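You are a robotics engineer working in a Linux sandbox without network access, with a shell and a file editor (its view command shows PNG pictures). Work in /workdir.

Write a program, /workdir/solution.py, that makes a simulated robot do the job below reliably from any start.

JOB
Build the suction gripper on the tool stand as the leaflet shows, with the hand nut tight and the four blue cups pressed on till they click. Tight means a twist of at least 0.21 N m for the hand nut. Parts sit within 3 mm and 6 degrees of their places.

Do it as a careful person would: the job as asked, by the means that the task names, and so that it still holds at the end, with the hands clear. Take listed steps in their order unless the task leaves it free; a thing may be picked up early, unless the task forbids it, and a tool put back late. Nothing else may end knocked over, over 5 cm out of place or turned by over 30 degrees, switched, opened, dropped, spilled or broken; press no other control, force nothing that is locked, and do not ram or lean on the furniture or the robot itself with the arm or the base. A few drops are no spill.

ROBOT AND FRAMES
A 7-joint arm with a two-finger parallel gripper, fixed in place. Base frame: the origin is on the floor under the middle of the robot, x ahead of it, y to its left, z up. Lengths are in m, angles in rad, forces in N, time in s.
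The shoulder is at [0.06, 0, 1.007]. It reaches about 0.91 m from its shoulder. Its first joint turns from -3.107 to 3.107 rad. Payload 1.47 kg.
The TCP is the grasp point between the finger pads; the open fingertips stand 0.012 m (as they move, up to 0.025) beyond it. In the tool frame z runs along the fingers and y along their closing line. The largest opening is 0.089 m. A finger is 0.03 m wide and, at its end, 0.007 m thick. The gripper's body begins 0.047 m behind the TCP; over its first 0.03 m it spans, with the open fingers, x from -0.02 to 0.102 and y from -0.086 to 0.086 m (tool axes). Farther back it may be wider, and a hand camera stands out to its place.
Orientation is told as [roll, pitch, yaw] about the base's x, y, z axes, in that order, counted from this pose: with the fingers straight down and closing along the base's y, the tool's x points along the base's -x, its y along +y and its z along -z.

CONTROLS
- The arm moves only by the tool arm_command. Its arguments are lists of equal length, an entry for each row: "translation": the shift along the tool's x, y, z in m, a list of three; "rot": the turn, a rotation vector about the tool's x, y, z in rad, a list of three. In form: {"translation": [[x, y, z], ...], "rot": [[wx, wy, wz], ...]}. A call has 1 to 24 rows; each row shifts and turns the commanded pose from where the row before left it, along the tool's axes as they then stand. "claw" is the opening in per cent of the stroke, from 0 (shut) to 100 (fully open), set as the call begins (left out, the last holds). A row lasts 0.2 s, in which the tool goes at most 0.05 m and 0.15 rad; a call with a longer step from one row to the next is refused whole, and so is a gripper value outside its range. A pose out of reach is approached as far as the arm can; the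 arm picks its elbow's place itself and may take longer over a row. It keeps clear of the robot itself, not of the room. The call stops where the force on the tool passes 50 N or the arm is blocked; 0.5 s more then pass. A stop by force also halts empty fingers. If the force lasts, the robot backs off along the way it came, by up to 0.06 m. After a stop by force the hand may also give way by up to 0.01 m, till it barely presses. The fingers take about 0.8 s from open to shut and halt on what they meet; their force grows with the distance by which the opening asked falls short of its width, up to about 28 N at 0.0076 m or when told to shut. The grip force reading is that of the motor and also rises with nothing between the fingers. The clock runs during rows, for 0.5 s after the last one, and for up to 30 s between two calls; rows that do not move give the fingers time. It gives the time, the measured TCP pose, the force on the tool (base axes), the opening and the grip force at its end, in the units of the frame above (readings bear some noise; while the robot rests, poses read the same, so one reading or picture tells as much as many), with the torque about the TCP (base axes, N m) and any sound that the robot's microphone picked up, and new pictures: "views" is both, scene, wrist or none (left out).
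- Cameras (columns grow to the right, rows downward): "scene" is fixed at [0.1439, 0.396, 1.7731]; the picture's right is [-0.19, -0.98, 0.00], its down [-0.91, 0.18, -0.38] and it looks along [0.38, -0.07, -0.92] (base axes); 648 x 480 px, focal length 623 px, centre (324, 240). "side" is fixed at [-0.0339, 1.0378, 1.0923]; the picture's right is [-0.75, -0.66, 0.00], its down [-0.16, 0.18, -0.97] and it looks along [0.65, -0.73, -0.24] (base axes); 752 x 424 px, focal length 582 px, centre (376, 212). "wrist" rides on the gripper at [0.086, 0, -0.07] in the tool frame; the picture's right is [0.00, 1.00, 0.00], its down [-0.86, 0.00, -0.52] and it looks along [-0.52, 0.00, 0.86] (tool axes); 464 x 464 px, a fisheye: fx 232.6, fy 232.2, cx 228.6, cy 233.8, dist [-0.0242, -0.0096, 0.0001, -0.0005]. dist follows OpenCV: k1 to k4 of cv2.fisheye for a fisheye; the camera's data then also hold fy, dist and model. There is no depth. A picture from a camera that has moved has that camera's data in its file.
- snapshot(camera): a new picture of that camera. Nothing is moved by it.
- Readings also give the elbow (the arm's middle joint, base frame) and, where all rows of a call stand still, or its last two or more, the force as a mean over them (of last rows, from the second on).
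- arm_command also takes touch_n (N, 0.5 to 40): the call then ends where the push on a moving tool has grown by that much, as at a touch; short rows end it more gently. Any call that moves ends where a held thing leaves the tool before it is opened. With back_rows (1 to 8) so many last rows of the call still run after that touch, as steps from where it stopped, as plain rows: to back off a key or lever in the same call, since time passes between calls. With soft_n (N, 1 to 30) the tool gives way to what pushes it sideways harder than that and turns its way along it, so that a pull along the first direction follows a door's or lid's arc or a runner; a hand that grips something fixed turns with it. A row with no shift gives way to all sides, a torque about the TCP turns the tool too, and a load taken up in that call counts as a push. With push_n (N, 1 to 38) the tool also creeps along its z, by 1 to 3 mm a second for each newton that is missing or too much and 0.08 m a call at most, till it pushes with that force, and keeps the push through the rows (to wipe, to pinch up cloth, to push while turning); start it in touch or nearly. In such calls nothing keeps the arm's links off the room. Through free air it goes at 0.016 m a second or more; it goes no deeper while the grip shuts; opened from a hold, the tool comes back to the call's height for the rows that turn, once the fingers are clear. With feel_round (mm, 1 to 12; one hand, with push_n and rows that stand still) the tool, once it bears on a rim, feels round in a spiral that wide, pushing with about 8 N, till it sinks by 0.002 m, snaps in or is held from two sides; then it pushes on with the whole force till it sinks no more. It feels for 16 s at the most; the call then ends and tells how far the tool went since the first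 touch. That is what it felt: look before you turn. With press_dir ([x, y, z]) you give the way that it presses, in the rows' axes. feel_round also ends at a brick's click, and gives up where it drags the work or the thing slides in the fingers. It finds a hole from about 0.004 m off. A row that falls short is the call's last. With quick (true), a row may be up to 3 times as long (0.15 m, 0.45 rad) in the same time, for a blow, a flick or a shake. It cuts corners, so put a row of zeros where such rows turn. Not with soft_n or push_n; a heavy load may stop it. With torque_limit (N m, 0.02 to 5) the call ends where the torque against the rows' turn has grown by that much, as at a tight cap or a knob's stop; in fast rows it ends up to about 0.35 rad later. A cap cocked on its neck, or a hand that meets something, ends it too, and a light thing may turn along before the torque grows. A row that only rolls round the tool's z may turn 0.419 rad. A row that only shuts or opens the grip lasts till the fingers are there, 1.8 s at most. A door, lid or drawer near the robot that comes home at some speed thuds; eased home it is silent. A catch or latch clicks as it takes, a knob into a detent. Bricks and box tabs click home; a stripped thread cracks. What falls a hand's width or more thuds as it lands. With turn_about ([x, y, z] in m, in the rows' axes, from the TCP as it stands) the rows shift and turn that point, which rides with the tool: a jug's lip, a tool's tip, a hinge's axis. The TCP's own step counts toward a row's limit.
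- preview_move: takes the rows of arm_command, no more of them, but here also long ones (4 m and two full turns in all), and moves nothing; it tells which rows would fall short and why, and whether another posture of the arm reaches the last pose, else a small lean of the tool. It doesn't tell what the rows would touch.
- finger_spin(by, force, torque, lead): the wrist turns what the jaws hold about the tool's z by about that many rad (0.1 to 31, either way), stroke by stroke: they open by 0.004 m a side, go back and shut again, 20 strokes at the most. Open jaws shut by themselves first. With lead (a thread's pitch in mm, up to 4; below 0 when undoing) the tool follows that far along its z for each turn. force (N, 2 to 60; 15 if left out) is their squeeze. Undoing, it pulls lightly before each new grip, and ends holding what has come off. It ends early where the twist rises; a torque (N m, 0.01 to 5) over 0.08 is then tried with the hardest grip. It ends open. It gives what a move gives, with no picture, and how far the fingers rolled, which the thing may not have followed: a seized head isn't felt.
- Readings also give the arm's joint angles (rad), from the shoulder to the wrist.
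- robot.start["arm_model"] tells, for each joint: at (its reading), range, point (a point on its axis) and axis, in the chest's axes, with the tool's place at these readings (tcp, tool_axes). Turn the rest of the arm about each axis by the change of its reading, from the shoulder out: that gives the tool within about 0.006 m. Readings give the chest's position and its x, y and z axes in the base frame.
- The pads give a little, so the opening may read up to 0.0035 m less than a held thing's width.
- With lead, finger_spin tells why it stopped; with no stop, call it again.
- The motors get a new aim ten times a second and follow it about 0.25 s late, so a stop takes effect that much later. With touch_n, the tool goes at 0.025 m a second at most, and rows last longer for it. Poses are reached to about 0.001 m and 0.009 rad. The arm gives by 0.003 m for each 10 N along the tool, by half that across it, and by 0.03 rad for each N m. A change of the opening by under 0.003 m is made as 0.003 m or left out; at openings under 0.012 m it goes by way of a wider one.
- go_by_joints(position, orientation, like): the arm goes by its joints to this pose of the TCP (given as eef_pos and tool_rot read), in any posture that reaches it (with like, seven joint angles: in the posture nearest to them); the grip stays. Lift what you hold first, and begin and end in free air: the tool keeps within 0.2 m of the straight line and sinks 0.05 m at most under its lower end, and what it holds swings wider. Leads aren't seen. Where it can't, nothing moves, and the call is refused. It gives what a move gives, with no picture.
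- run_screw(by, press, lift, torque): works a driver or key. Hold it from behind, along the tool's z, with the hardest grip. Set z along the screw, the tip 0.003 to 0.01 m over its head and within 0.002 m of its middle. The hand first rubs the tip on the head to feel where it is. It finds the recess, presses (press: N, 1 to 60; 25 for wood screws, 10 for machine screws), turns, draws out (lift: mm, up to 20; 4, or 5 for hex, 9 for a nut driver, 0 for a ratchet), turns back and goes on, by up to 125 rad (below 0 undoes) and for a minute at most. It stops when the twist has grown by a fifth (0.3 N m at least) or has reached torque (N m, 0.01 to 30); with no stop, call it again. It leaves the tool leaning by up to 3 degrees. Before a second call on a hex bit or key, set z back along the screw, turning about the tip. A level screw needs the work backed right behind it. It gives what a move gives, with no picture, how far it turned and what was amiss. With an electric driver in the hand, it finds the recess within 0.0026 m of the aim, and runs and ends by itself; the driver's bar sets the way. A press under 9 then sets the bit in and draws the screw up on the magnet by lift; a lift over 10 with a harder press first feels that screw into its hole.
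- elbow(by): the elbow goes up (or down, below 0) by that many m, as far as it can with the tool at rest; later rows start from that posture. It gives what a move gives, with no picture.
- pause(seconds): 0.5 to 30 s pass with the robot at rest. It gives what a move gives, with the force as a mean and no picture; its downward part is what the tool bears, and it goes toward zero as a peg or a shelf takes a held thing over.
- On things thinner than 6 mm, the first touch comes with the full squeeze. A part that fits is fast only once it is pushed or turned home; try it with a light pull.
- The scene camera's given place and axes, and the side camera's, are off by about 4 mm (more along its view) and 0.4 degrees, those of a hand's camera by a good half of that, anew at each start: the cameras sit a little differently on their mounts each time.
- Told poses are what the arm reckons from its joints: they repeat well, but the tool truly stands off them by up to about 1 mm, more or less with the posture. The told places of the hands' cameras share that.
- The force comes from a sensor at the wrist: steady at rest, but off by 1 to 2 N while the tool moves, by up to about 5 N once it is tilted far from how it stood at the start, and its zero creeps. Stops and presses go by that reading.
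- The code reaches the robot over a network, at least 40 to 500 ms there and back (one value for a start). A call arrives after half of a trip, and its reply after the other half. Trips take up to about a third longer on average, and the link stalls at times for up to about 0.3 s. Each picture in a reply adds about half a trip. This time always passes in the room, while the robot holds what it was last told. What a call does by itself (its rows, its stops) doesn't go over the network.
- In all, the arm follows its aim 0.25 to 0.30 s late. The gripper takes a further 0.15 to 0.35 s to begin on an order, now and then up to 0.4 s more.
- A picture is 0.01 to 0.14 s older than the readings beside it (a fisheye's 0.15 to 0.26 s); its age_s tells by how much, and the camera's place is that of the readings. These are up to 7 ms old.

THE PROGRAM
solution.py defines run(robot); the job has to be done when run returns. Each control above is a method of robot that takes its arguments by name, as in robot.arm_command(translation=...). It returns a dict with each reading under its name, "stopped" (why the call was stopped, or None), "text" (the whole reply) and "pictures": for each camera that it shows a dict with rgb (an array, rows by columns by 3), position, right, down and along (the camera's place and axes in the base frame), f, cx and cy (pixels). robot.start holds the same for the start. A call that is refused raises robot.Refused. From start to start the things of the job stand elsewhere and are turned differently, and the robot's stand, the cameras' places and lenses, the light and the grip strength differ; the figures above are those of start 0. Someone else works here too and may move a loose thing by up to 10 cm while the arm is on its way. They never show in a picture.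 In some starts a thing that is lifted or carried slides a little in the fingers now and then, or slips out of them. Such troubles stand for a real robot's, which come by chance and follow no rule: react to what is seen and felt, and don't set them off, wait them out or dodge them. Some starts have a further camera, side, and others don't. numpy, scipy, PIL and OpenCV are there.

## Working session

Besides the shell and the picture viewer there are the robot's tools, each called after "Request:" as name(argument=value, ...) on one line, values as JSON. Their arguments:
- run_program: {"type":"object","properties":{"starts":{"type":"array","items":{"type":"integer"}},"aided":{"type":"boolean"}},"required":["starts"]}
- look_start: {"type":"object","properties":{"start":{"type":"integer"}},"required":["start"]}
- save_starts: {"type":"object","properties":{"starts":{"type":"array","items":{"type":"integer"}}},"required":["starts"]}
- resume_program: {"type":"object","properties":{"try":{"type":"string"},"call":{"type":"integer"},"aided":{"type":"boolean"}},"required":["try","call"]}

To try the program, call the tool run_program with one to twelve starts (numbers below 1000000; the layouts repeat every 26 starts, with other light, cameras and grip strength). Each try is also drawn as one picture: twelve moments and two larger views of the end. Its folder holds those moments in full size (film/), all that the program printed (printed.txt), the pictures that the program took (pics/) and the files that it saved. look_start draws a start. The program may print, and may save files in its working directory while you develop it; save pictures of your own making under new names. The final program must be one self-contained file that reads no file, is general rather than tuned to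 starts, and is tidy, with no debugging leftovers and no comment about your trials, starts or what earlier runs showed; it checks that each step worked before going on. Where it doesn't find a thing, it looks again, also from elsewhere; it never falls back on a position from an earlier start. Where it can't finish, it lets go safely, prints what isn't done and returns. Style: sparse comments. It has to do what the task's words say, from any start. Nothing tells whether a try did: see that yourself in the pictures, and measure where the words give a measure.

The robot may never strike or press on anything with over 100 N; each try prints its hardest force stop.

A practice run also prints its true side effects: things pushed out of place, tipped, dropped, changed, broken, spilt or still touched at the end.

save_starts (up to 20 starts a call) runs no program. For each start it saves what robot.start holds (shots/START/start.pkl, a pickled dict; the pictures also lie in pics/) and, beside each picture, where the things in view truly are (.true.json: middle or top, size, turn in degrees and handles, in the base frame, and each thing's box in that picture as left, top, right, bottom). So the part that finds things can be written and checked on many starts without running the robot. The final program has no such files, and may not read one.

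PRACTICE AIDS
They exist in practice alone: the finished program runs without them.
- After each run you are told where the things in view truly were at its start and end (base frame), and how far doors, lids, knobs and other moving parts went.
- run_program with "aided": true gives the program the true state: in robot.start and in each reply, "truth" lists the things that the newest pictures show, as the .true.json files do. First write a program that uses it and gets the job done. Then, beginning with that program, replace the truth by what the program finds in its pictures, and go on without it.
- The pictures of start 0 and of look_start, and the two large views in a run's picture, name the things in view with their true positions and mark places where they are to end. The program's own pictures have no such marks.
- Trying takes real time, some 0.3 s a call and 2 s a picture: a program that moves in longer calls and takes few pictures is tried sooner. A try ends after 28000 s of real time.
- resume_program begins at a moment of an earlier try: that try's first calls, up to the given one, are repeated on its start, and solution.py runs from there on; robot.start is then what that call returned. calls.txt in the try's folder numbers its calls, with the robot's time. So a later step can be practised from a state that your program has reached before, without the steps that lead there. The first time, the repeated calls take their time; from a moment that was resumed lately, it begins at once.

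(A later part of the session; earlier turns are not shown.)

```bash
cd /workdir; cat > tmp/tr.py <<'E'
import json,glob,pickle
def truth(s):
    out=[]
    for f in sorted(glob.glob(f'/workdir/shots/{s}/pics/*.true.json')):
        for t in json.load(open(f))['things']:
            if not any(o['name']==t['name'] and o['centre']==t['centre'] for o in out): out.append(t)
    return out
def start(s): return pickle.load(open(f'/workdir/shots/{s}/start.pkl','rb'))
E
python3 -c "
import sys; sys.path.insert(0,'tmp')
from tr import *
import numpy as np
for s in list(range(28))+[30,33]:
    T=truth(s)
    print(s,len(T),start(s)['eef_pos'],list(start(s)['pictures']))
    print('   ',' | '.join(f\"{t['name'].split()[1][:4]} {t['centre'][0]:.3f},{t['centre'][1]:.3f},{t['foot_top_z'][0]:.3f}\"+(f\" y{t['yaw']}\" if 'cross' in t['name'] else '')+(f\" TILT{t['tilt']} y{t['yaw']}\" if t['tilt'] else '') for t in T))
"
```

```text
0 11 [0.1489, 0.3684, 1.0315] ['scene', 'wrist', 'side']
    mani 0.507,0.601,0.740 y15.0 | reta 0.690,0.520,0.756 y-90.0 | stem 0.670,0.344,0.740 | stem 0.743,0.258,0.740 | stem 0.454,0.302,0.740 | stem 0.700,0.270,0.740 | cup 0.520,0.288,0.740 | cup 0.399,0.265,0.740 | cup 0.555,0.188,0.745 | cup 0.471,-0.041,0.740 | nut 0.569,0.453,0.740
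1 11 [0.3629, -0.2262, 1.083] ['scene', 'wrist', 'side']
    mani 0.538,0.344,0.740 y-91.0 | reta 0.690,0.270,0.756 y-90.0 | stem 0.732,-0.212,0.740 | stem 0.591,0.232,0.740 | stem 0.699,0.172,0.740 | stem 0.451,-0.167,0.740 | cup 0.657,0.040,0.740 | cup 0.406,0.126,0.740 | cup 0.537,0.067,0.740 | cup 0.710,0.109,0.740 | nut 0.723,-0.145,0.740
2 11 [0.2712, 0.299, 1.0337] ['scene', 'wrist', 'side']
    mani 0.410,0.414,0.740 y21.0 | reta 0.740,0.470,0.756 y-90.0 | stem 0.475,0.265,0.740 | stem 0.590,0.244,0.740 | stem 0.615,0.178,0.745 | stem 0.683,0.211,0.740 | cup 0.626,0.405,0.740 | cup 0.503,0.114,0.740 | cup 0.693,-0.060,0.740 | cup 0.777,0.191,0.740 | nut 0.716,0.369,0.740
3 11 [0.3971, -0.357, 1.0557] ['scene', 'wrist', 'side']
    mani 0.403,0.051,0.740 y-87.0 | reta 0.690,0.270,0.756 y-90.0 | stem 0.674,0.048,0.740 | stem 0.555,0.039,0.740 | stem 0.734,0.061,0.740 | stem 0.439,-0.079,0.740 | cup 0.518,0.241,0.740 | cup 0.743,-0.220,0.740 | cup 0.550,-0.296,0.740 | cup 0.596,-0.123,0.745 | nut 0.718,-0.106,0.740
4 11 [0.438, 0.0119, 1.0286] ['scene', 'wrist', 'side']
    mani 0.472,0.499,0.740 y-173.0 | reta 0.690,0.470,0.756 y-90.0 | stem 0.750,0.026,0.740 | stem 0.424,0.333,0.740 | stem 0.651,0.323,0.740 | stem 0.738,0.139,0.740 | cup 0.458,0.128,0.740 | cup 0.707,0.236,0.740 | cup 0.508,0.268,0.740 | cup 0.626,-0.100,0.740 TILT180 y148.0 | nut 0.482,-0.046,0.740
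5 11 [0.2319, 0.4614, 1.0969] ['scene', 'wrist', 'side']
    mani 0.404,0.593,0.740 y125.0 | reta 0.690,0.520,0.756 y-90.0 | stem 0.387,0.372,0.740 | stem 0.608,0.143,0.745 | stem 0.570,0.425,0.740 | stem 0.719,0.161,0.740 | cup 0.689,0.066,0.740 | cup 0.692,0.304,0.740 | cup 0.568,0.084,0.745 | cup 0.776,0.064,0.740 | nut 0.500,0.418,0.740
6 11 [0.3842, 0.3704, 1.0638] ['scene', 'wrist', 'side']
    mani 0.479,0.450,0.740 y171.0 | reta 0.690,0.470,0.756 y-90.0 | stem 0.705,0.060,0.740 | stem 0.700,-0.112,0.740 | stem 0.518,0.244,0.740 | stem 0.412,0.206,0.740 | cup 0.721,0.295,0.740 | cup 0.427,0.024,0.740 | cup 0.512,0.310,0.740 | cup 0.451,0.270,0.740 | nut 0.661,0.313,0.740
7 11 [0.4281, 0.2609, 1.0345] ['scene', 'wrist', 'side']
    mani 0.456,0.602,0.740 y-67.0 | reta 0.690,0.520,0.756 y-90.0 | stem 0.633,0.404,0.740 | stem 0.530,0.411,0.740 | stem 0.462,0.400,0.740 | stem 0.725,0.169,0.731 TILT96 y-96.0 | cup 0.759,0.364,0.740 | cup 0.650,-0.041,0.740 | cup 0.495,0.069,0.745 | cup 0.317,0.310,0.740 | nut 0.647,0.322,0.738 TILT13 y-111.0
8 11 [0.4552, 0.0777, 1.0334] ['scene', 'wrist', 'side']
    mani 0.398,0.353,0.740 y-107.0 | reta 0.690,0.370,0.756 y-90.0 | stem 0.695,0.236,0.740 | stem 0.668,0.142,0.740 | stem 0.556,0.054,0.745 | stem 0.755,0.156,0.740 | cup 0.514,0.231,0.740 | cup 0.727,0.037,0.740 | cup 0.450,0.140,0.740 | cup 0.444,0.015,0.740 | nut 0.720,-0.049,0.740
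9 11 [0.2237, 0.4345, 1.0474] ['scene', 'wrist', 'side']
    mani 0.486,0.549,0.740 y68.0 | reta 0.690,0.520,0.756 y-90.0 | stem 0.732,0.285,0.740 | stem 0.694,0.405,0.740 | stem 0.487,0.350,0.740 | stem 0.747,0.196,0.740 | cup 0.512,0.425,0.740 | cup 0.685,-0.080,0.740 | cup 0.594,0.167,0.745 | cup 0.685,0.277,0.740 | nut 0.710,0.107,0.740
10 11 [0.3647, 0.1428, 1.0495] ['scene', 'wrist', 'side']
    mani 0.478,0.322,0.740 y32.0 | reta 0.690,0.470,0.756 y-90.0 | stem 0.767,0.163,0.740 | stem 0.511,0.160,0.745 | stem 0.682,0.107,0.740 | stem 0.539,-0.116,0.740 | cup 0.343,0.220,0.740 | cup 0.690,0.306,0.740 | cup 0.617,0.193,0.745 | cup 0.738,-0.010,0.740 | nut 0.762,0.102,0.740
11 11 [0.4211, -0.0719, 1.0179] ['scene', 'wrist', 'side']
    mani 0.379,0.307,0.740 y90.0 | reta 0.690,0.470,0.756 y-90.0 | stem 0.540,0.119,0.745 | stem 0.615,0.036,0.745 | stem 0.743,0.049,0.740 | stem 0.688,0.352,0.740 | cup 0.759,0.234,0.740 | cup 0.549,0.048,0.745 | cup 0.380,0.177,0.740 | cup 0.478,0.225,0.740 | nut 0.347,0.103,0.740
12 11 [0.154, 0.3923, 1.0228] ['scene', 'wrist', 'side']
    mani 0.389,0.479,0.740 y-1.0 | reta 0.690,0.470,0.756 y-90.0 | stem 0.636,0.332,0.740 | stem 0.707,0.298,0.740 | stem 0.591,0.020,0.745 | stem 0.711,0.239,0.740 | cup 0.399,0.346,0.740 | cup 0.705,-0.006,0.740 | cup 0.591,0.149,0.745 | cup 0.533,0.340,0.740 | nut 0.558,0.091,0.745
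13 11 [0.4622, -0.2661, 1.0679] ['scene', 'wrist', 'side']
    mani 0.475,0.167,0.740 y110.0 | reta 0.690,0.170,0.756 y-90.0 | stem 0.451,0.043,0.740 | stem 0.588,-0.134,0.745 | stem 0.590,-0.194,0.745 | stem 0.379,-0.141,0.740 | cup 0.718,-0.038,0.740 | cup 0.496,0.017,0.740 | cup 0.529,-0.398,0.740 | cup 0.542,-0.281,0.745 | nut 0.719,0.022,0.740
14 11 [0.3476, 0.3684, 1.0503] ['scene', 'wrist', 'side']
    mani 0.514,0.364,0.740 y-99.0 | reta 0.740,0.420,0.756 y-90.0 | stem 0.661,-0.046,0.745 | stem 0.727,0.189,0.740 | stem 0.786,0.213,0.740 | stem 0.795,0.090,0.740 | cup 0.418,0.202,0.740 | cup 0.473,0.157,0.740 | cup 0.675,-0.153,0.740 | cup 0.700,0.252,0.740 | nut 0.520,0.030,0.740
15 11 [0.3682, 0.1285, 1.0445] ['scene', 'wrist', 'side']
    mani 0.463,0.372,0.740 y141.0 | reta 0.690,0.470,0.756 y-90.0 | stem 0.443,-0.012,0.740 | stem 0.664,0.364,0.740 | stem 0.611,0.365,0.740 | stem 0.685,0.167,0.740 | cup 0.745,0.054,0.740 | cup 0.593,0.099,0.745 | cup 0.417,0.224,0.740 | cup 0.447,0.144,0.740 | nut 0.559,-0.080,0.740
16 11 [0.4187, 0.1504, 1.0412] ['scene', 'wrist', 'side']
    mani 0.463,0.379,0.740 y-16.0 | reta 0.690,0.370,0.756 y-90.0 | stem 0.739,-0.119,0.740 | stem 0.662,0.238,0.740 | stem 0.660,0.115,0.740 | stem 0.351,0.141,0.740 | cup 0.579,0.334,0.740 | cup 0.720,0.065,0.740 | cup 0.408,0.160,0.740 | cup 0.742,0.125,0.740 | nut 0.537,-0.033,0.745
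17 11 [0.4033, -0.1572, 1.0757] ['scene', 'wrist', 'side']
    mani 0.371,0.421,0.740 y134.0 | reta 0.690,0.370,0.756 y-90.0 | stem 0.740,0.244,0.740 | stem 0.683,0.185,0.740 | stem 0.562,0.048,0.745 | stem 0.726,0.156,0.740 | cup 0.495,0.246,0.740 | cup 0.440,0.146,0.740 | cup 0.759,0.044,0.740 | cup 0.427,-0.025,0.740 | nut 0.504,0.342,0.740
18 11 [0.394, 0.3064, 1.0473] ['scene', 'wrist', 'side']
    mani 0.408,0.526,0.740 y-132.0 | reta 0.690,0.470,0.756 y-90.0 | stem 0.714,-0.003,0.740 | stem 0.420,0.223,0.740 | stem 0.681,0.293,0.740 | stem 0.714,0.105,0.740 | cup 0.429,0.357,0.740 | cup 0.543,0.157,0.745 | cup 0.476,0.304,0.740 | cup 0.672,-0.094,0.740 | nut 0.608,0.077,0.745
19 11 [0.4221, 0.252, 1.0457] ['scene', 'wrist', 'side']
    mani 0.483,0.446,0.740 y-26.0 | reta 0.690,0.370,0.756 y-90.0 | stem 0.385,0.084,0.740 | stem 0.716,0.006,0.740 | stem 0.731,-0.143,0.740 | stem 0.562,0.144,0.740 | cup 0.725,0.228,0.740 | cup 0.608,-0.030,0.745 | cup 0.687,0.168,0.740 | cup 0.456,0.038,0.740 | nut 0.567,0.058,0.745
20 11 [0.3905, 0.2485, 1.0553] ['scene', 'wrist', 'side']
    mani 0.492,0.525,0.740 y-37.0 | reta 0.690,0.520,0.756 y-90.0 | stem 0.490,0.389,0.740 | stem 0.704,0.299,0.740 | stem 0.415,0.333,0.740 | stem 0.723,0.253,0.740 | cup 0.586,-0.016,0.740 | cup 0.456,0.267,0.740 | cup 0.607,0.052,0.745 | cup 0.770,0.168,0.740 | nut 0.736,0.394,0.740
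21 11 [0.4216, -0.1619, 1.1031] ['scene', 'wrist', 'side']
    mani 0.466,0.260,0.740 y-3.0 | reta 0.690,0.270,0.756 y-90.0 | stem 0.598,-0.089,0.745 | stem 0.450,-0.153,0.740 | stem 0.472,0.061,0.740 | stem 0.683,-0.065,0.740 | cup 0.661,0.045,0.740 | cup 0.514,0.140,0.740 | cup 0.393,0.098,0.740 | cup 0.703,-0.252,0.740 | nut 0.702,0.129,0.740
22 11 [0.4439, 0.0035, 1.0094] ['scene', 'wrist', 'side']
    mani 0.459,0.298,0.740 y61.0 | reta 0.690,0.270,0.756 y-90.0 | stem 0.458,-0.099,0.740 | stem 0.455,0.159,0.740 | stem 0.490,0.115,0.740 | stem 0.483,-0.169,0.740 | cup 0.504,0.053,0.740 | cup 0.719,-0.120,0.740 | cup 0.700,0.076,0.740 | cup 0.806,-0.216,0.740 | nut 0.434,0.095,0.740
23 11 [0.3331, 0.361, 1.0531] ['scene', 'wrist', 'side']
    mani 0.474,0.586,0.740 y174.0 | reta 0.690,0.570,0.756 y-90.0 | stem 0.700,0.352,0.740 | stem 0.583,0.248,0.745 | stem 0.496,0.027,0.740 | stem 0.709,0.236,0.740 | cup 0.551,0.447,0.740 | cup 0.414,0.339,0.740 | cup 0.474,0.342,0.740 | cup 0.525,0.079,0.740 | nut 0.769,0.077,0.740
24 11 [0.4143, 0.2378, 1.0271] ['scene', 'wrist', 'side']
    mani 0.458,0.332,0.740 y24.0 | reta 0.690,0.370,0.756 y-90.0 | stem 0.765,0.202,0.740 | stem 0.760,-0.019,0.740 | stem 0.722,-0.001,0.740 | stem 0.735,0.154,0.740 | cup 0.637,0.270,0.740 | cup 0.555,-0.170,0.740 | cup 0.607,0.017,0.745 | cup 0.462,0.181,0.740 | nut 0.738,0.090,0.740
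25 11 [0.3768, 0.3784, 1.1178] ['scene', 'wrist', 'side']
    mani 0.505,0.323,0.740 y-154.0 | reta 0.740,0.370,0.756 y-90.0 | stem 0.658,0.077,0.745 | stem 0.730,-0.142,0.740 | stem 0.738,0.108,0.740 | stem 0.558,0.046,0.745 | cup 0.737,0.219,0.740 | cup 0.448,0.148,0.740 | cup 0.654,-0.003,0.745 | cup 0.792,0.058,0.740 | nut 0.816,-0.092,0.740
26 11 [0.1837, 0.4166, 1.1159] ['scene', 'wrist', 'side']
    mani 0.507,0.601,0.740 y15.0 | reta 0.690,0.520,0.756 y-90.0 | stem 0.670,0.344,0.740 | stem 0.743,0.258,0.740 | stem 0.454,0.302,0.740 | stem 0.700,0.270,0.740 | cup 0.520,0.288,0.740 | cup 0.399,0.265,0.740 | cup 0.555,0.188,0.745 | cup 0.471,-0.041,0.740 | nut 0.569,0.453,0.740
27 11 [0.4406, 0.0047, 1.0425] ['scene', 'wrist', 'side']
    mani 0.538,0.344,0.740 y-91.0 | reta 0.690,0.270,0.756 y-90.0 | stem 0.732,-0.212,0.740 | stem 0.591,0.232,0.740 | stem 0.699,0.172,0.740 | stem 0.451,-0.167,0.740 | cup 0.657,0.040,0.740 | cup 0.406,0.126,0.740 | cup 0.537,0.067,0.740 | cup 0.710,0.109,0.740 | nut 0.723,-0.145,0.740
30 11 [0.3566, 0.0659, 1.0884] ['scene', 'wrist', 'side']
    mani 0.472,0.499,0.740 y-173.0 | reta 0.690,0.470,0.756 y-90.0 | stem 0.750,0.026,0.740 | stem 0.424,0.333,0.740 | stem 0.651,0.323,0.740 | stem 0.738,0.139,0.740 | cup 0.458,0.128,0.740 | cup 0.707,0.236,0.740 | cup 0.508,0.268,0.740 | cup 0.626,-0.100,0.740 TILT180 y148.0 | nut 0.482,-0.046,0.740
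33 11 [0.3923, 0.0033, 1.0588] ['scene', 'wrist', 'side']
    mani 0.456,0.602,0.740 y-67.0 | reta 0.690,0.520,0.756 y-90.0 | stem 0.633,0.404,0.740 | stem 0.530,0.411,0.740 | stem 0.462,0.400,0.740 | stem 0.725,0.169,0.731 TILT96 y-96.0 | cup 0.759,0.364,0.740 | cup 0.650,-0.041,0.740 | cup 0.495,0.069,0.745 | cup 0.317,0.310,0.740 | nut 0.647,0.323,0.738 TILT13 y-111.0
```

```bash
cd /workdir; mkdir -p src; cat > src/base0.py <<'E'
import numpy as np, pickle, cv2
from scipy.spatial.transform import Rotation as Rot
R0=np.diag([-1.,1.,-1.])
SH=np.array([0.06,0,1.007])
def R_of(rpy): return Rot.from_euler('xyz',rpy).as_matrix()@R0
def rpy_of(R): return Rot.from_matrix(R@R0).as_euler('xyz')
def tool(head,tilt=0.):
    """head: azimuth of the camera side (tool x); tilt: fingers lean that way"""
    h=np.array([np.cos(head),np.sin(head),0]); up=np.array([0,0,1.])
    x=h*np.cos(tilt)+up*np.sin(tilt); z=h*np.sin(tilt)-up*np.cos(tilt)
    return np.column_stack([x,np.cross(z,x),z])
def azim(p): return np.arctan2(p[1]-SH[1],p[0]-SH[0])
class Arm:
    def __init__(s,robot):
        s.r=robot; s.n=0; s.upd(robot.start); s.sync(); s.log=[]
    def upd(s,o):
        s.o=o; s.p=np.array(o['eef_pos']); s.R=R_of(o['tool_rot']); return o
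    def sync(s): s.cp=s.p.copy(); s.cR=s.R.copy()
    def rows(s,pts,v=0.04,w=0.12):
        T=[];W=[];p=s.cp;R=s.cR
        for q,Q in pts:
            q=np.array(q,float); rv=Rot.from_matrix(R.T@Q).as_rotvec()
            n=max(1,int(np.ceil(max(np.linalg.norm(q-p)/v,np.linalg.norm(rv)/w))))
            d=(q-p)/n; dR=Rot.from_rotvec(rv/n).as_matrix()
            for i in range(n):
                T.append((R.T@d).tolist()); W.append((rv/n).tolist()); R=R@dR
            p=q;R=Q
        return T,W,p,R
    def move(s,p,R=None,v=0.04,w=0.12,still=0,**k):
        T,W,p,R=s.rows([(p,s.cR if R is None else R)],v,w)
        T+=[[0,0,0]]*still; W+=[[0,0,0]]*still
        views=k.pop('views',None)
        for i in range(0,len(T),24):
            kk=dict(k)
            if views and i+24>=len(T): kk['views']=views
            o=s.upd(s.r.arm_command(translation=T[i:i+24],rot=W[i:i+24],**kk))
            if o['stopped']:
                print('STOP',o['stopped']); s.sync(); return o
        s.cp=p;s.cR=R
        return o
    def joints(s,p,R,like):
        o=s.upd(s.r.go_by_joints(position=list(map(float,p)),orientation=rpy_of(R).tolist(),like=like)); s.cp=np.array(p,float); s.cR=R; return o
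    def snap(s,name,cam='wrist'):
        o=s.r.snapshot(camera=cam); pic=o['pictures'][cam]
        d=dict(pic=pic,o={k:v for k,v in o.items() if k!='pictures'},last={k:v for k,v in s.o.items() if k!='pictures'})
        pickle.dump(d,open(f'{name}.pkl','wb')); return pic
    def show(s,tag=''):
        o=s.o; print(tag,'t',o['time'],'p',s.p,'err',((s.p-s.cp)*1e3).round(1),'rerr',Rot.from_matrix(s.R@s.cR.T).as_rotvec().round(4),'F',o['contact_force'],'T',o['torque'],'w',o['width'],o['grip_force'],'q',o['joint angles'],o['stopped'])
E
cat > src/e1.py <<'E'
def run(robot):
    a=Arm(robot)
    st=np.array([0.59,0.35,0.74]); az=azim(st)
    def view(name,tgt,dist,head,tilt,ang=0.0):
        R=tool(head,tilt); d=np.array([-np.sin(0.54+ang),0,np.cos(0.54+ang)])
        p=np.array(tgt)-R@(np.array([0.086,0,-0.07])+dist*d)
        o=a.move(p,R,still=2); a.show(name); a.snap(name)
    o=a.joints([0.45,0.26,1.0],tool(az,0.3),[az,0,0,1.7,0,1.3,0]); print(o['text']); a.show()
    o=robot.snapshot(camera='scene'); print(o['text'],o.keys())
    view('high',st,0.35,az,0.54)
    view('st1',st+[0,0,0.04],0.2,az,0.54)
    view('st2',st+[0,0,0.04],0.15,az,0.54)
    a.move(a.cp+[0,0,0.05])
    view('st3',st+[0,0,0.04],0.2,az,0.0)
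    view('st4',st+[0,0,0.04],0.2,az+1.3,0.0)
    view('st5',st+[0,0,0.04],0.2,az-1.3,0.0)
    a.move(a.cp+[0,0,0.03])
    t=[0.507,0.601,0.76]; view('man0',t,0.25,azim(t),0.54); view('man1',t,0.14,azim(t),0.54)
    a.move(a.cp+[0,0,0.08])
    t=[0.69,0.52,0.76]; view('ret0',t,0.2,azim(t),0.7,-0.2); view('ret1',t,0.15,azim(t),0.7,-0.2)
    a.move(a.cp+[-0.03,0,0.1])
    t=[0.454,0.302,0.77]; view('stem0',t,0.25,azim(t),0.0)
    view('stem1',t,0.16,azim(t),0.0,0.1)
    a.move(a.cp+[0,0,0.05])
    o=a.move(a.cp,claw=0,still=5); a.show(); a.snap('shut')
    o=a.move(a.cp,claw=30,still=5); a.show(); a.snap('c30')
    o=a.move(a.cp,claw=60,still=5); a.show(); a.snap('c60')
    print(robot.preview_move(translation=[[0.3,0,0]],rot=[[0,0,0]]))
E
cat src/base0.py src/e1.py > solution.py
```

```text
(no output)
```

Request:
run_program(starts=[0], aided=true)

```text
start 0: the program ran to its end; ended at 50 s after 38 calls; force stops 0; side effects: none; picture: runs/003_start0/film.png
truly, at the start (base frame, m): cross manifold middle [0.507, 0.601, 0.75], turned 15.0 degrees; cross retainer middle [0.69, 0.52, 0.758], turned -90.0 degrees; brass stem middle [0.67, 0.344, 0.769], turned 136.0 degrees; brass stem middle [0.743, 0.258, 0.769], turned -3.0 degrees; brass stem middle [0.454, 0.302, 0.769], turned -47.0 degrees; brass stem middle [0.7, 0.27, 0.769], turned 123.0 degrees; suction cup middle [0.52, 0.288, 0.754], turned 115.0 degrees; suction cup middle [0.399, 0.265, 0.754], turned -6.0 degrees; suction cup middle [0.555, 0.188, 0.759], turned -150.0 degrees; suction cup middle [0.471, -0.041, 0.754], turned -88.0 degrees; hand nut middle [0.569, 0.453, 0.749], turned -63.0 degrees
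truly, at the end (base frame, m): cross manifold middle [0.507, 0.601, 0.75], turned 15.0 degrees; cross retainer middle [0.69, 0.52, 0.758], turned -90.0 degrees; brass stem middle [0.67, 0.344, 0.769], turned 136.0 degrees; brass stem middle [0.743, 0.258, 0.769], turned -3.0 degrees; brass stem middle [0.454, 0.302, 0.769], turned -47.0 degrees; brass stem middle [0.7, 0.27, 0.769], turned 123.0 degrees; suction cup middle [0.52, 0.288, 0.754], turned 115.0 degrees; suction cup middle [0.399, 0.265, 0.754], turned -6.0 degrees; suction cup middle [0.555, 0.188, 0.759], turned -150.0 degrees; suction cup middle [0.471, -0.041, 0.754], turned -88.0 degrees; hand nut middle [0.569, 0.453, 0.749], turned -63.0 degrees
-0.056, 0.756, 0.038] None
 t 44.3 p [0.4617 0.3075 0.878 ] err [ 0.1 -0.3 -0.3] rerr [ 0.0016  0.0012 -0.0014] F [0.1, 0.2, 0.2] T [-0.02, 0.02, -0.01] w 0.0 20.0 q [0.515, 0.223, 0.145, 2.035, -0.038, 0.887, 0.026] None
 t 46.9 p [0.4617 0.3075 0.878 ] err [ 0.1 -0.3 -0.3] rerr [ 0.0016  0.0012 -0.0014] F [0.1, 0.3, 0.2] T [-0.04, 0.03, -0.01] w 0.0267 0.0 q [0.515, 0.223, 0.145, 2.035, -0.038, 0.887, 0.026] None
 t 49.4 p [0.4617 0.3075 0.878 ] err [ 0.1 -0.3 -0.3] rerr [ 0.0016  0.0012 -0.0014] F [0.1, 0.4, 0.1] T [-0.05, 0.03, -0.01] w 0.0527 0.1 q [0.515, 0.223, 0.145, 2.035, -0.038, 0.887, 0.026] None
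{'stopped': None, 'text': 'would fall short: row 1 (row 1: the arm is stretched; short by 0.092 m and 0.0 rad; no clear posture reaches the last pose from here)', 'would fall short': 'row 1 (row 1: the arm is stretched; short by 0.092 m and 0.0 rad; no clear posture reaches the last pose from here)', 'truth': [{'name': 'cross manifold', 'centre': [0.507, 0.601, 0.75], 'size': [0.126, 0.126, 0.02], 'yaw': 15.0, 'tilt': 0, 'foot_top_z': [0.74, 0.76]}, {'name': 'cross retainer', 'centre': [0.69, 0.52, 0.758], 'size': [0.126, 0.126, 0.005], 'yaw': -90.0, 'tilt': 0, 'foot_top_z': [0.756, 0.761]}, {'name': 'brass stem', 'centre': [0.67, 0.344, 0.769], 'size': [0.019, 0.019, 0.059], 'yaw': 136.0, 'tilt': 0, 'foot_top_z': [0.74, 0.799]}, {'name': 'brass stem', 'centre': [0.743, 0.258, 0.769], 'size': [0.019, 0.019, 0.059], 'yaw': -3.0, 'tilt': 0, 'foot_top_z': [0.74, 0.799]}, {'name': 'brass stem', 'centre': [0.454, 0.302, 0.769], 'size': [0.019, 0.019, 0.059], 'yaw': -47.0, 'tilt': 0, 'foot_top_z': [0.74, 0.799]}, {'name': 'brass stem', 'centre': [0.7, 0.27, 0.769], 'size': [0.019, 0.019, 0.059], 'yaw': 123.0, 'tilt': 0, 'foot_top_z': [0.74, 0.799]}, {'name': 'suction cup', 'centre': [0.52, 0.288, 0.754], 'size': [0.03, 0.03, 0.028], 'yaw': 115.0, 'tilt': 0, 'foot_top_z': [0.74, 0.768]}, {'name': 'suction cup', 'centre': [0.399, 0.265, 0.754], 'size': [0.03, 0.03, 0.028], 'yaw': -6.0, 'tilt': 0, 'foot_top_z': [0.74, 0.768]}, {'name': 'suction cup', 'centre': [0.555, 0.188, 0.759], 'size': [0.03, 0.03, 0.028], 'yaw': -150.0, 'tilt': 0, 'foot_top_z': [0.745, 0.773]}, {'name': 'suction cup', 'centre': [0.471, -0.041, 0.754], 'size': [0.03, 0.03, 0.028], 'yaw': -88.0, 'tilt': 0, 'foot_top_z': [0.74, 0.768]}, {'name': 'hand nut', 'centre': [0.569, 0.453, 0.749], 'size': [0.032, 0.032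, 0.019], 'yaw': -63.0, 'tilt': 0, 'foot_top_z': [0.74, 0.759]}], 'pictures': {}}
```

```bash
cd /workdir; ls runs/003_start0 runs/003_start0/*/ | head -100; cut -c1-330 runs/003_start0/printed.txt; cat runs/003_start0/calls.txt | cut -c1-150 | head -12
```

```text
runs/003_start0:
c30.pkl
c60.pkl
calls.txt
film
film.png
high.pkl
man0.pkl
man1.pkl
pics
printed.txt
ret0.pkl
ret1.pkl
shut.pkl
solution.py
st1.pkl
st2.pkl
st3.pkl
st4.pkl
st5.pkl
stem0.pkl
stem1.pkl

runs/003_start0/film/:
00_0s.png
01_3s.png
02_8s.png
03_15s.png
04_21s.png
05_27s.png
06_27s.png
07_33s.png
08_38s.png
09_44s.png
10_49s.png
11_50s.png

runs/003_start0/pics/:
000_scene.json
000_scene.png
000_side.json
000_side.png
000_wrist.json
000_wrist.png
002_scene.json
002_scene.png
004_wrist.json
004_wrist.png
006_wrist.json
006_wrist.png
009_wrist.json
009_wrist.png
012_wrist.json
012_wrist.png
015_wrist.json
015_wrist.png
018_wrist.json
018_wrist.png
022_wrist.json
022_wrist.png
024_wrist.json
024_wrist.png
028_wrist.json
028_wrist.png
030_wrist.json
030_wrist.png
034_wrist.json
034_wrist.png
036_wrist.json
036_wrist.png
040_wrist.json
040_wrist.png
042_wrist.json
042_wrist.png
045_wrist.json
045_wrist.png
time: 2.9
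eef_pos: [0.4508, 0.26, 0.9999]
tool_rot: [-0.005, 0.3, -2.559]
contact_force: [0.0, 0.4, -0.1]
torque: [-0.05, 0.01, -0.02]
width: 0.0887
grip_force: 0.0
joint angles: [0.628, -0.229, -0.04, 2.285, -0.007, 0.787, 0.007]
elbow: [0.0489, -0.0107, 1.304]
chest position: [0.0001, 0.0001, 1.007]
chest axes: [[1.0, 0.0, 0.0], [0.0, 1.0, 0.0], [0.0, 0.0, 1.0]]
 t 2.9 p [0.4508 0.26   0.9999] err [ 0.8  0.  -0.1] rerr [0.004  0.0026 0.0004] F [0.0, 0.4, -0.1] T [-0.05, 0.01, -0.02] w 0.0887 0.0 q [0.628, -0.229, -0.04, 2.285, -0.007, 0.787, 0.007] None
taken dict_keys(['stopped', 'text', 'taken', 'truth', 'pictures'])
high t 4.9 p [0.5581 0.3292 0.9855] err [-0.4  0.  -0.2] rerr [-0.0009 -0.0018 -0.0001] F [-0.3, 0.4, 0.1] T [-0.03, -0.01, -0.03] w 0.0887 0.0 q [0.614, 0.098, -0.031, 2.093, 0.003, 0.41, -0.002] None
st1 t 6.8 p [0.5579 0.3292 0.8759] err [-0.6  0.   0.2] rerr [-0.0009 -0.0018 -0.0021] F [0.1, 0.3, -0.1] T [-0.01, 0.01, -0.03] w 0.0887 0.0 q [0.602, 0.291, -0.017, 2.196, 0.012, 0.115, -0.007] None
st2 t 8.4 p [0.558  0.3283 0.8253] err [-0.5 -0.9 -0.4] rerr [-0.0009 -0.0018 -0.0021] F [-0.1, 0.4, 0.1] T [-0.03, 0.01, -0.03] w 0.0887 0.1 q [0.593, 0.41, -0.007, 2.204, 0.014, -0.014, -0.009] None
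st3 t 11.7 p [0.6038 0.3587 0.8821] err [-0.2 -0.6  0.6] rerr [ 0.0003 -0.0022  0.001 ] F [-0.2, -0.1, 0.1] T [0.01, -0.03, 0.0] w 0.0887 0.0 q [0.588, 0.709, -0.007, 1.276, 0.003, 1.157, -0.003] None
st4 t 15.2 p [0.5845 0.3655 0.8821] err [-0.3 -0.5  0.6] rerr [ 0.0006 -0.0019  0.001 ] F [0.0, 0.3, -0.3] T [-0.03, 0.0, 0.0] w 0.0887 0.0 q [0.44, 0.672, 0.241, 1.358, -0.166, 1.131, -1.185] None
st5 t 20.8 p [0.6023 0.3385 0.882 ] err [-0.4 -0.5  0.5] rerr [-0.0025  0.0048  0.0008] F [0.2, -0.1, -0.3] T [0.02, 0.04, -0.01] w 0.0887 0.0 q [0.705, 0.674, -0.209, 1.347, 0.143, 1.14, 1.196] None
man0 t 27.5 p [0.4843 0.5703 0.9059] err [-0.2 -0.4  0.2] rerr [ 0.005  -0.0016 -0.0037] F [-0.4, 0.2, 0.2] T [-0.01, -0.03, -0.04] w 0.0887 0.0 q [0.791, 0.567, 0.157, 1.669, -0.19, 0.372, 0.131] None
man1 t 29.3 p [0.4841 0.5707 0.7961] err [-0.4  0.   0.4] rerr [ 0.005  -0.0016 -0.0037] F [-0.2, 0.3, 0.0] T [-0.01, -0.01, -0.03] w 0.0887 0.0 q [0.841, 0.766, 0.084, 1.682, -0.237, 0.154, 0.185] None
ret0 t 32.8 p [0.6194 0.4613 0.8381] err [-0.3 -0.7 -0.1] rerr [-0.0001  0.0025 -0.0032] F [-0.2, 0.2, -0.2] T [0.01, -0.01, -0.04] w 0.0887 0.0 q [0.646, 0.714, 0.024, 1.738, -0.195, -0.009, 0.169] None
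ret1 t 34.4 p [0.6334 0.4726 0.7915] err [ 0.1 -0.6  0.1] rerr [-0.0007  0.002  -0.0048] F [-0.1, 0.2, -0.2] T [0.01, 0.0, -0.03] w 0.0887 0.0 q [0.66, 0.866, 0.009, 1.621, -0.19, -0.045, 0.171] None
stem0 t 38.3 p [0.4872 0.3276 0.9145] err [-0.6 -0.3  0.1] rerr [0.0024 0.0018 0.0006] F [0.3, 0.2, 0.1] T [-0.03, 0.06, -0.02] w 0.0887 0.0 q [0.529, 0.276, 0.136, 1.848, -0.04, 1.019, 0.028] None
stem1 t 40.2 p [0.4615 0.3073 0.828 ] err [-0.1 -0.5 -0.3] rerr [ 0.0016  0.0012 -0.0014] F [0.2, 0.5, 0.0] T [-0.06, 0.03, -0.02] w 0.0887 0.1 q [0.524, 0.307, 0.134, 2.08, -0.056, 0.756, 0.038] None
 t 44.3 p [0.4617 0.3075 0.878 ] err [ 0.1 -0.3 -0.3] rerr [ 0.0016  0.0012 -0.0014] F [0.1, 0.2, 0.2] T [-0.02, 0.02, -0.01] w 0.0 20.0 q [0.515, 0.223, 0.145, 2.035, -0.038, 0.887, 0.026] None
 t 46.9 p [0.4617 0.3075 0.878 ] err [ 0.1 -0.3 -0.3] rerr [ 0.0016  0.0012 -0.0014] F [0.1, 0.3, 0.2] T [-0.04, 0.03, -0.01] w 0.0267 0.0 q [0.515, 0.223, 0.145, 2.035, -0.038, 0.887, 0.026] None
 t 49.4 p [0.4617 0.3075 0.878 ] err [ 0.1 -0.3 -0.3] rerr [ 0.0016  0.0012 -0.0014] F [0.1, 0.4, 0.1] T [-0.05, 0.03, -0.01] w 0.0527 0.1 q [0.515, 0.223, 0.145, 2.035, -0.038, 0.887, 0.026] None
{'stopped': None, 'text': 'would fall short: row 1 (row 1: the arm is stretched; short by 0.092 m and 0.0 rad; no clear posture reaches the last pose from here)', 'would fall short': 'row 1 (row 1: the arm is stretched; short by 0.092 m and 0.0 rad; no clear posture reaches the last pose from here)', 'truth': [{'name': 'cross ma
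1 2.9 s go_by_joints
2 3.0 s snapshot
3 4.9 s arm_command
4 5.0 s snapshot
5 6.8 s arm_command
6 6.9 s snapshot
7 8.4 s arm_command
8 8.5 s snapshot
9 9.7 s arm_command
10 11.7 s arm_command
11 11.8 s snapshot
12 15.2 s arm_command
```

View /workdir/runs/003_start0/film.png

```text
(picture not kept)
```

```bash
cd /workdir; cat > tmp/mont.py <<'E'
import sys,pickle,cv2,numpy as np
def load(f):
    if f.endswith('.pkl'): return pickle.load(open(f,'rb'))['pic']['rgb'][:,:,::-1].copy()
    return cv2.imread(f)
def mont(ims,cols,out):
    h=max(i.shape[0] for i in ims); w=max(i.shape[1] for i in ims)
    ims=[cv2.copyMakeBorder(i,0,h-i.shape[0],0,w-i.shape[1],0) for i in ims]
    while len(ims)%cols: ims.append(np.zeros_like(ims[0]))
    cv2.imwrite(out,np.vstack([np.hstack(ims[i:i+cols]) for i in range(0,len(ims),cols)]))
if __name__=='__main__':
    out,cols,sc=sys.argv[1],int(sys.argv[2]),float(sys.argv[3]); fs=sys.argv[4:]
    crop=None
    if fs[0].startswith('@'): crop=list(map(int,fs[0][1:].split(','))); fs=fs[1:]
    ims=[]
    for f in fs:
        i=load(f)
        if crop: i=i[crop[1]:crop[3],crop[0]:crop[2]]
        i=cv2.resize(i,None,fx=sc,fy=sc,interpolation=cv2.INTER_CUBIC if sc>1 else cv2.INTER_AREA)
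        cv2.putText(i,f.split('/')[-1][:-4],(3,14),0,0.5,(0,0,255),1); ims.append(i)
    mont(ims,cols,out)
E
cd runs/003_start0; python3 ../../tmp/mont.py ../../tmp/a.png 2 2 high.pkl st2.pkl st3.pkl st4.pkl;  python3 ../../tmp/mont.py ../../tmp/b.png 2 2 man1.pkl ret1.pkl stem1.pkl shut.pkl
```

```text
(no output)
```

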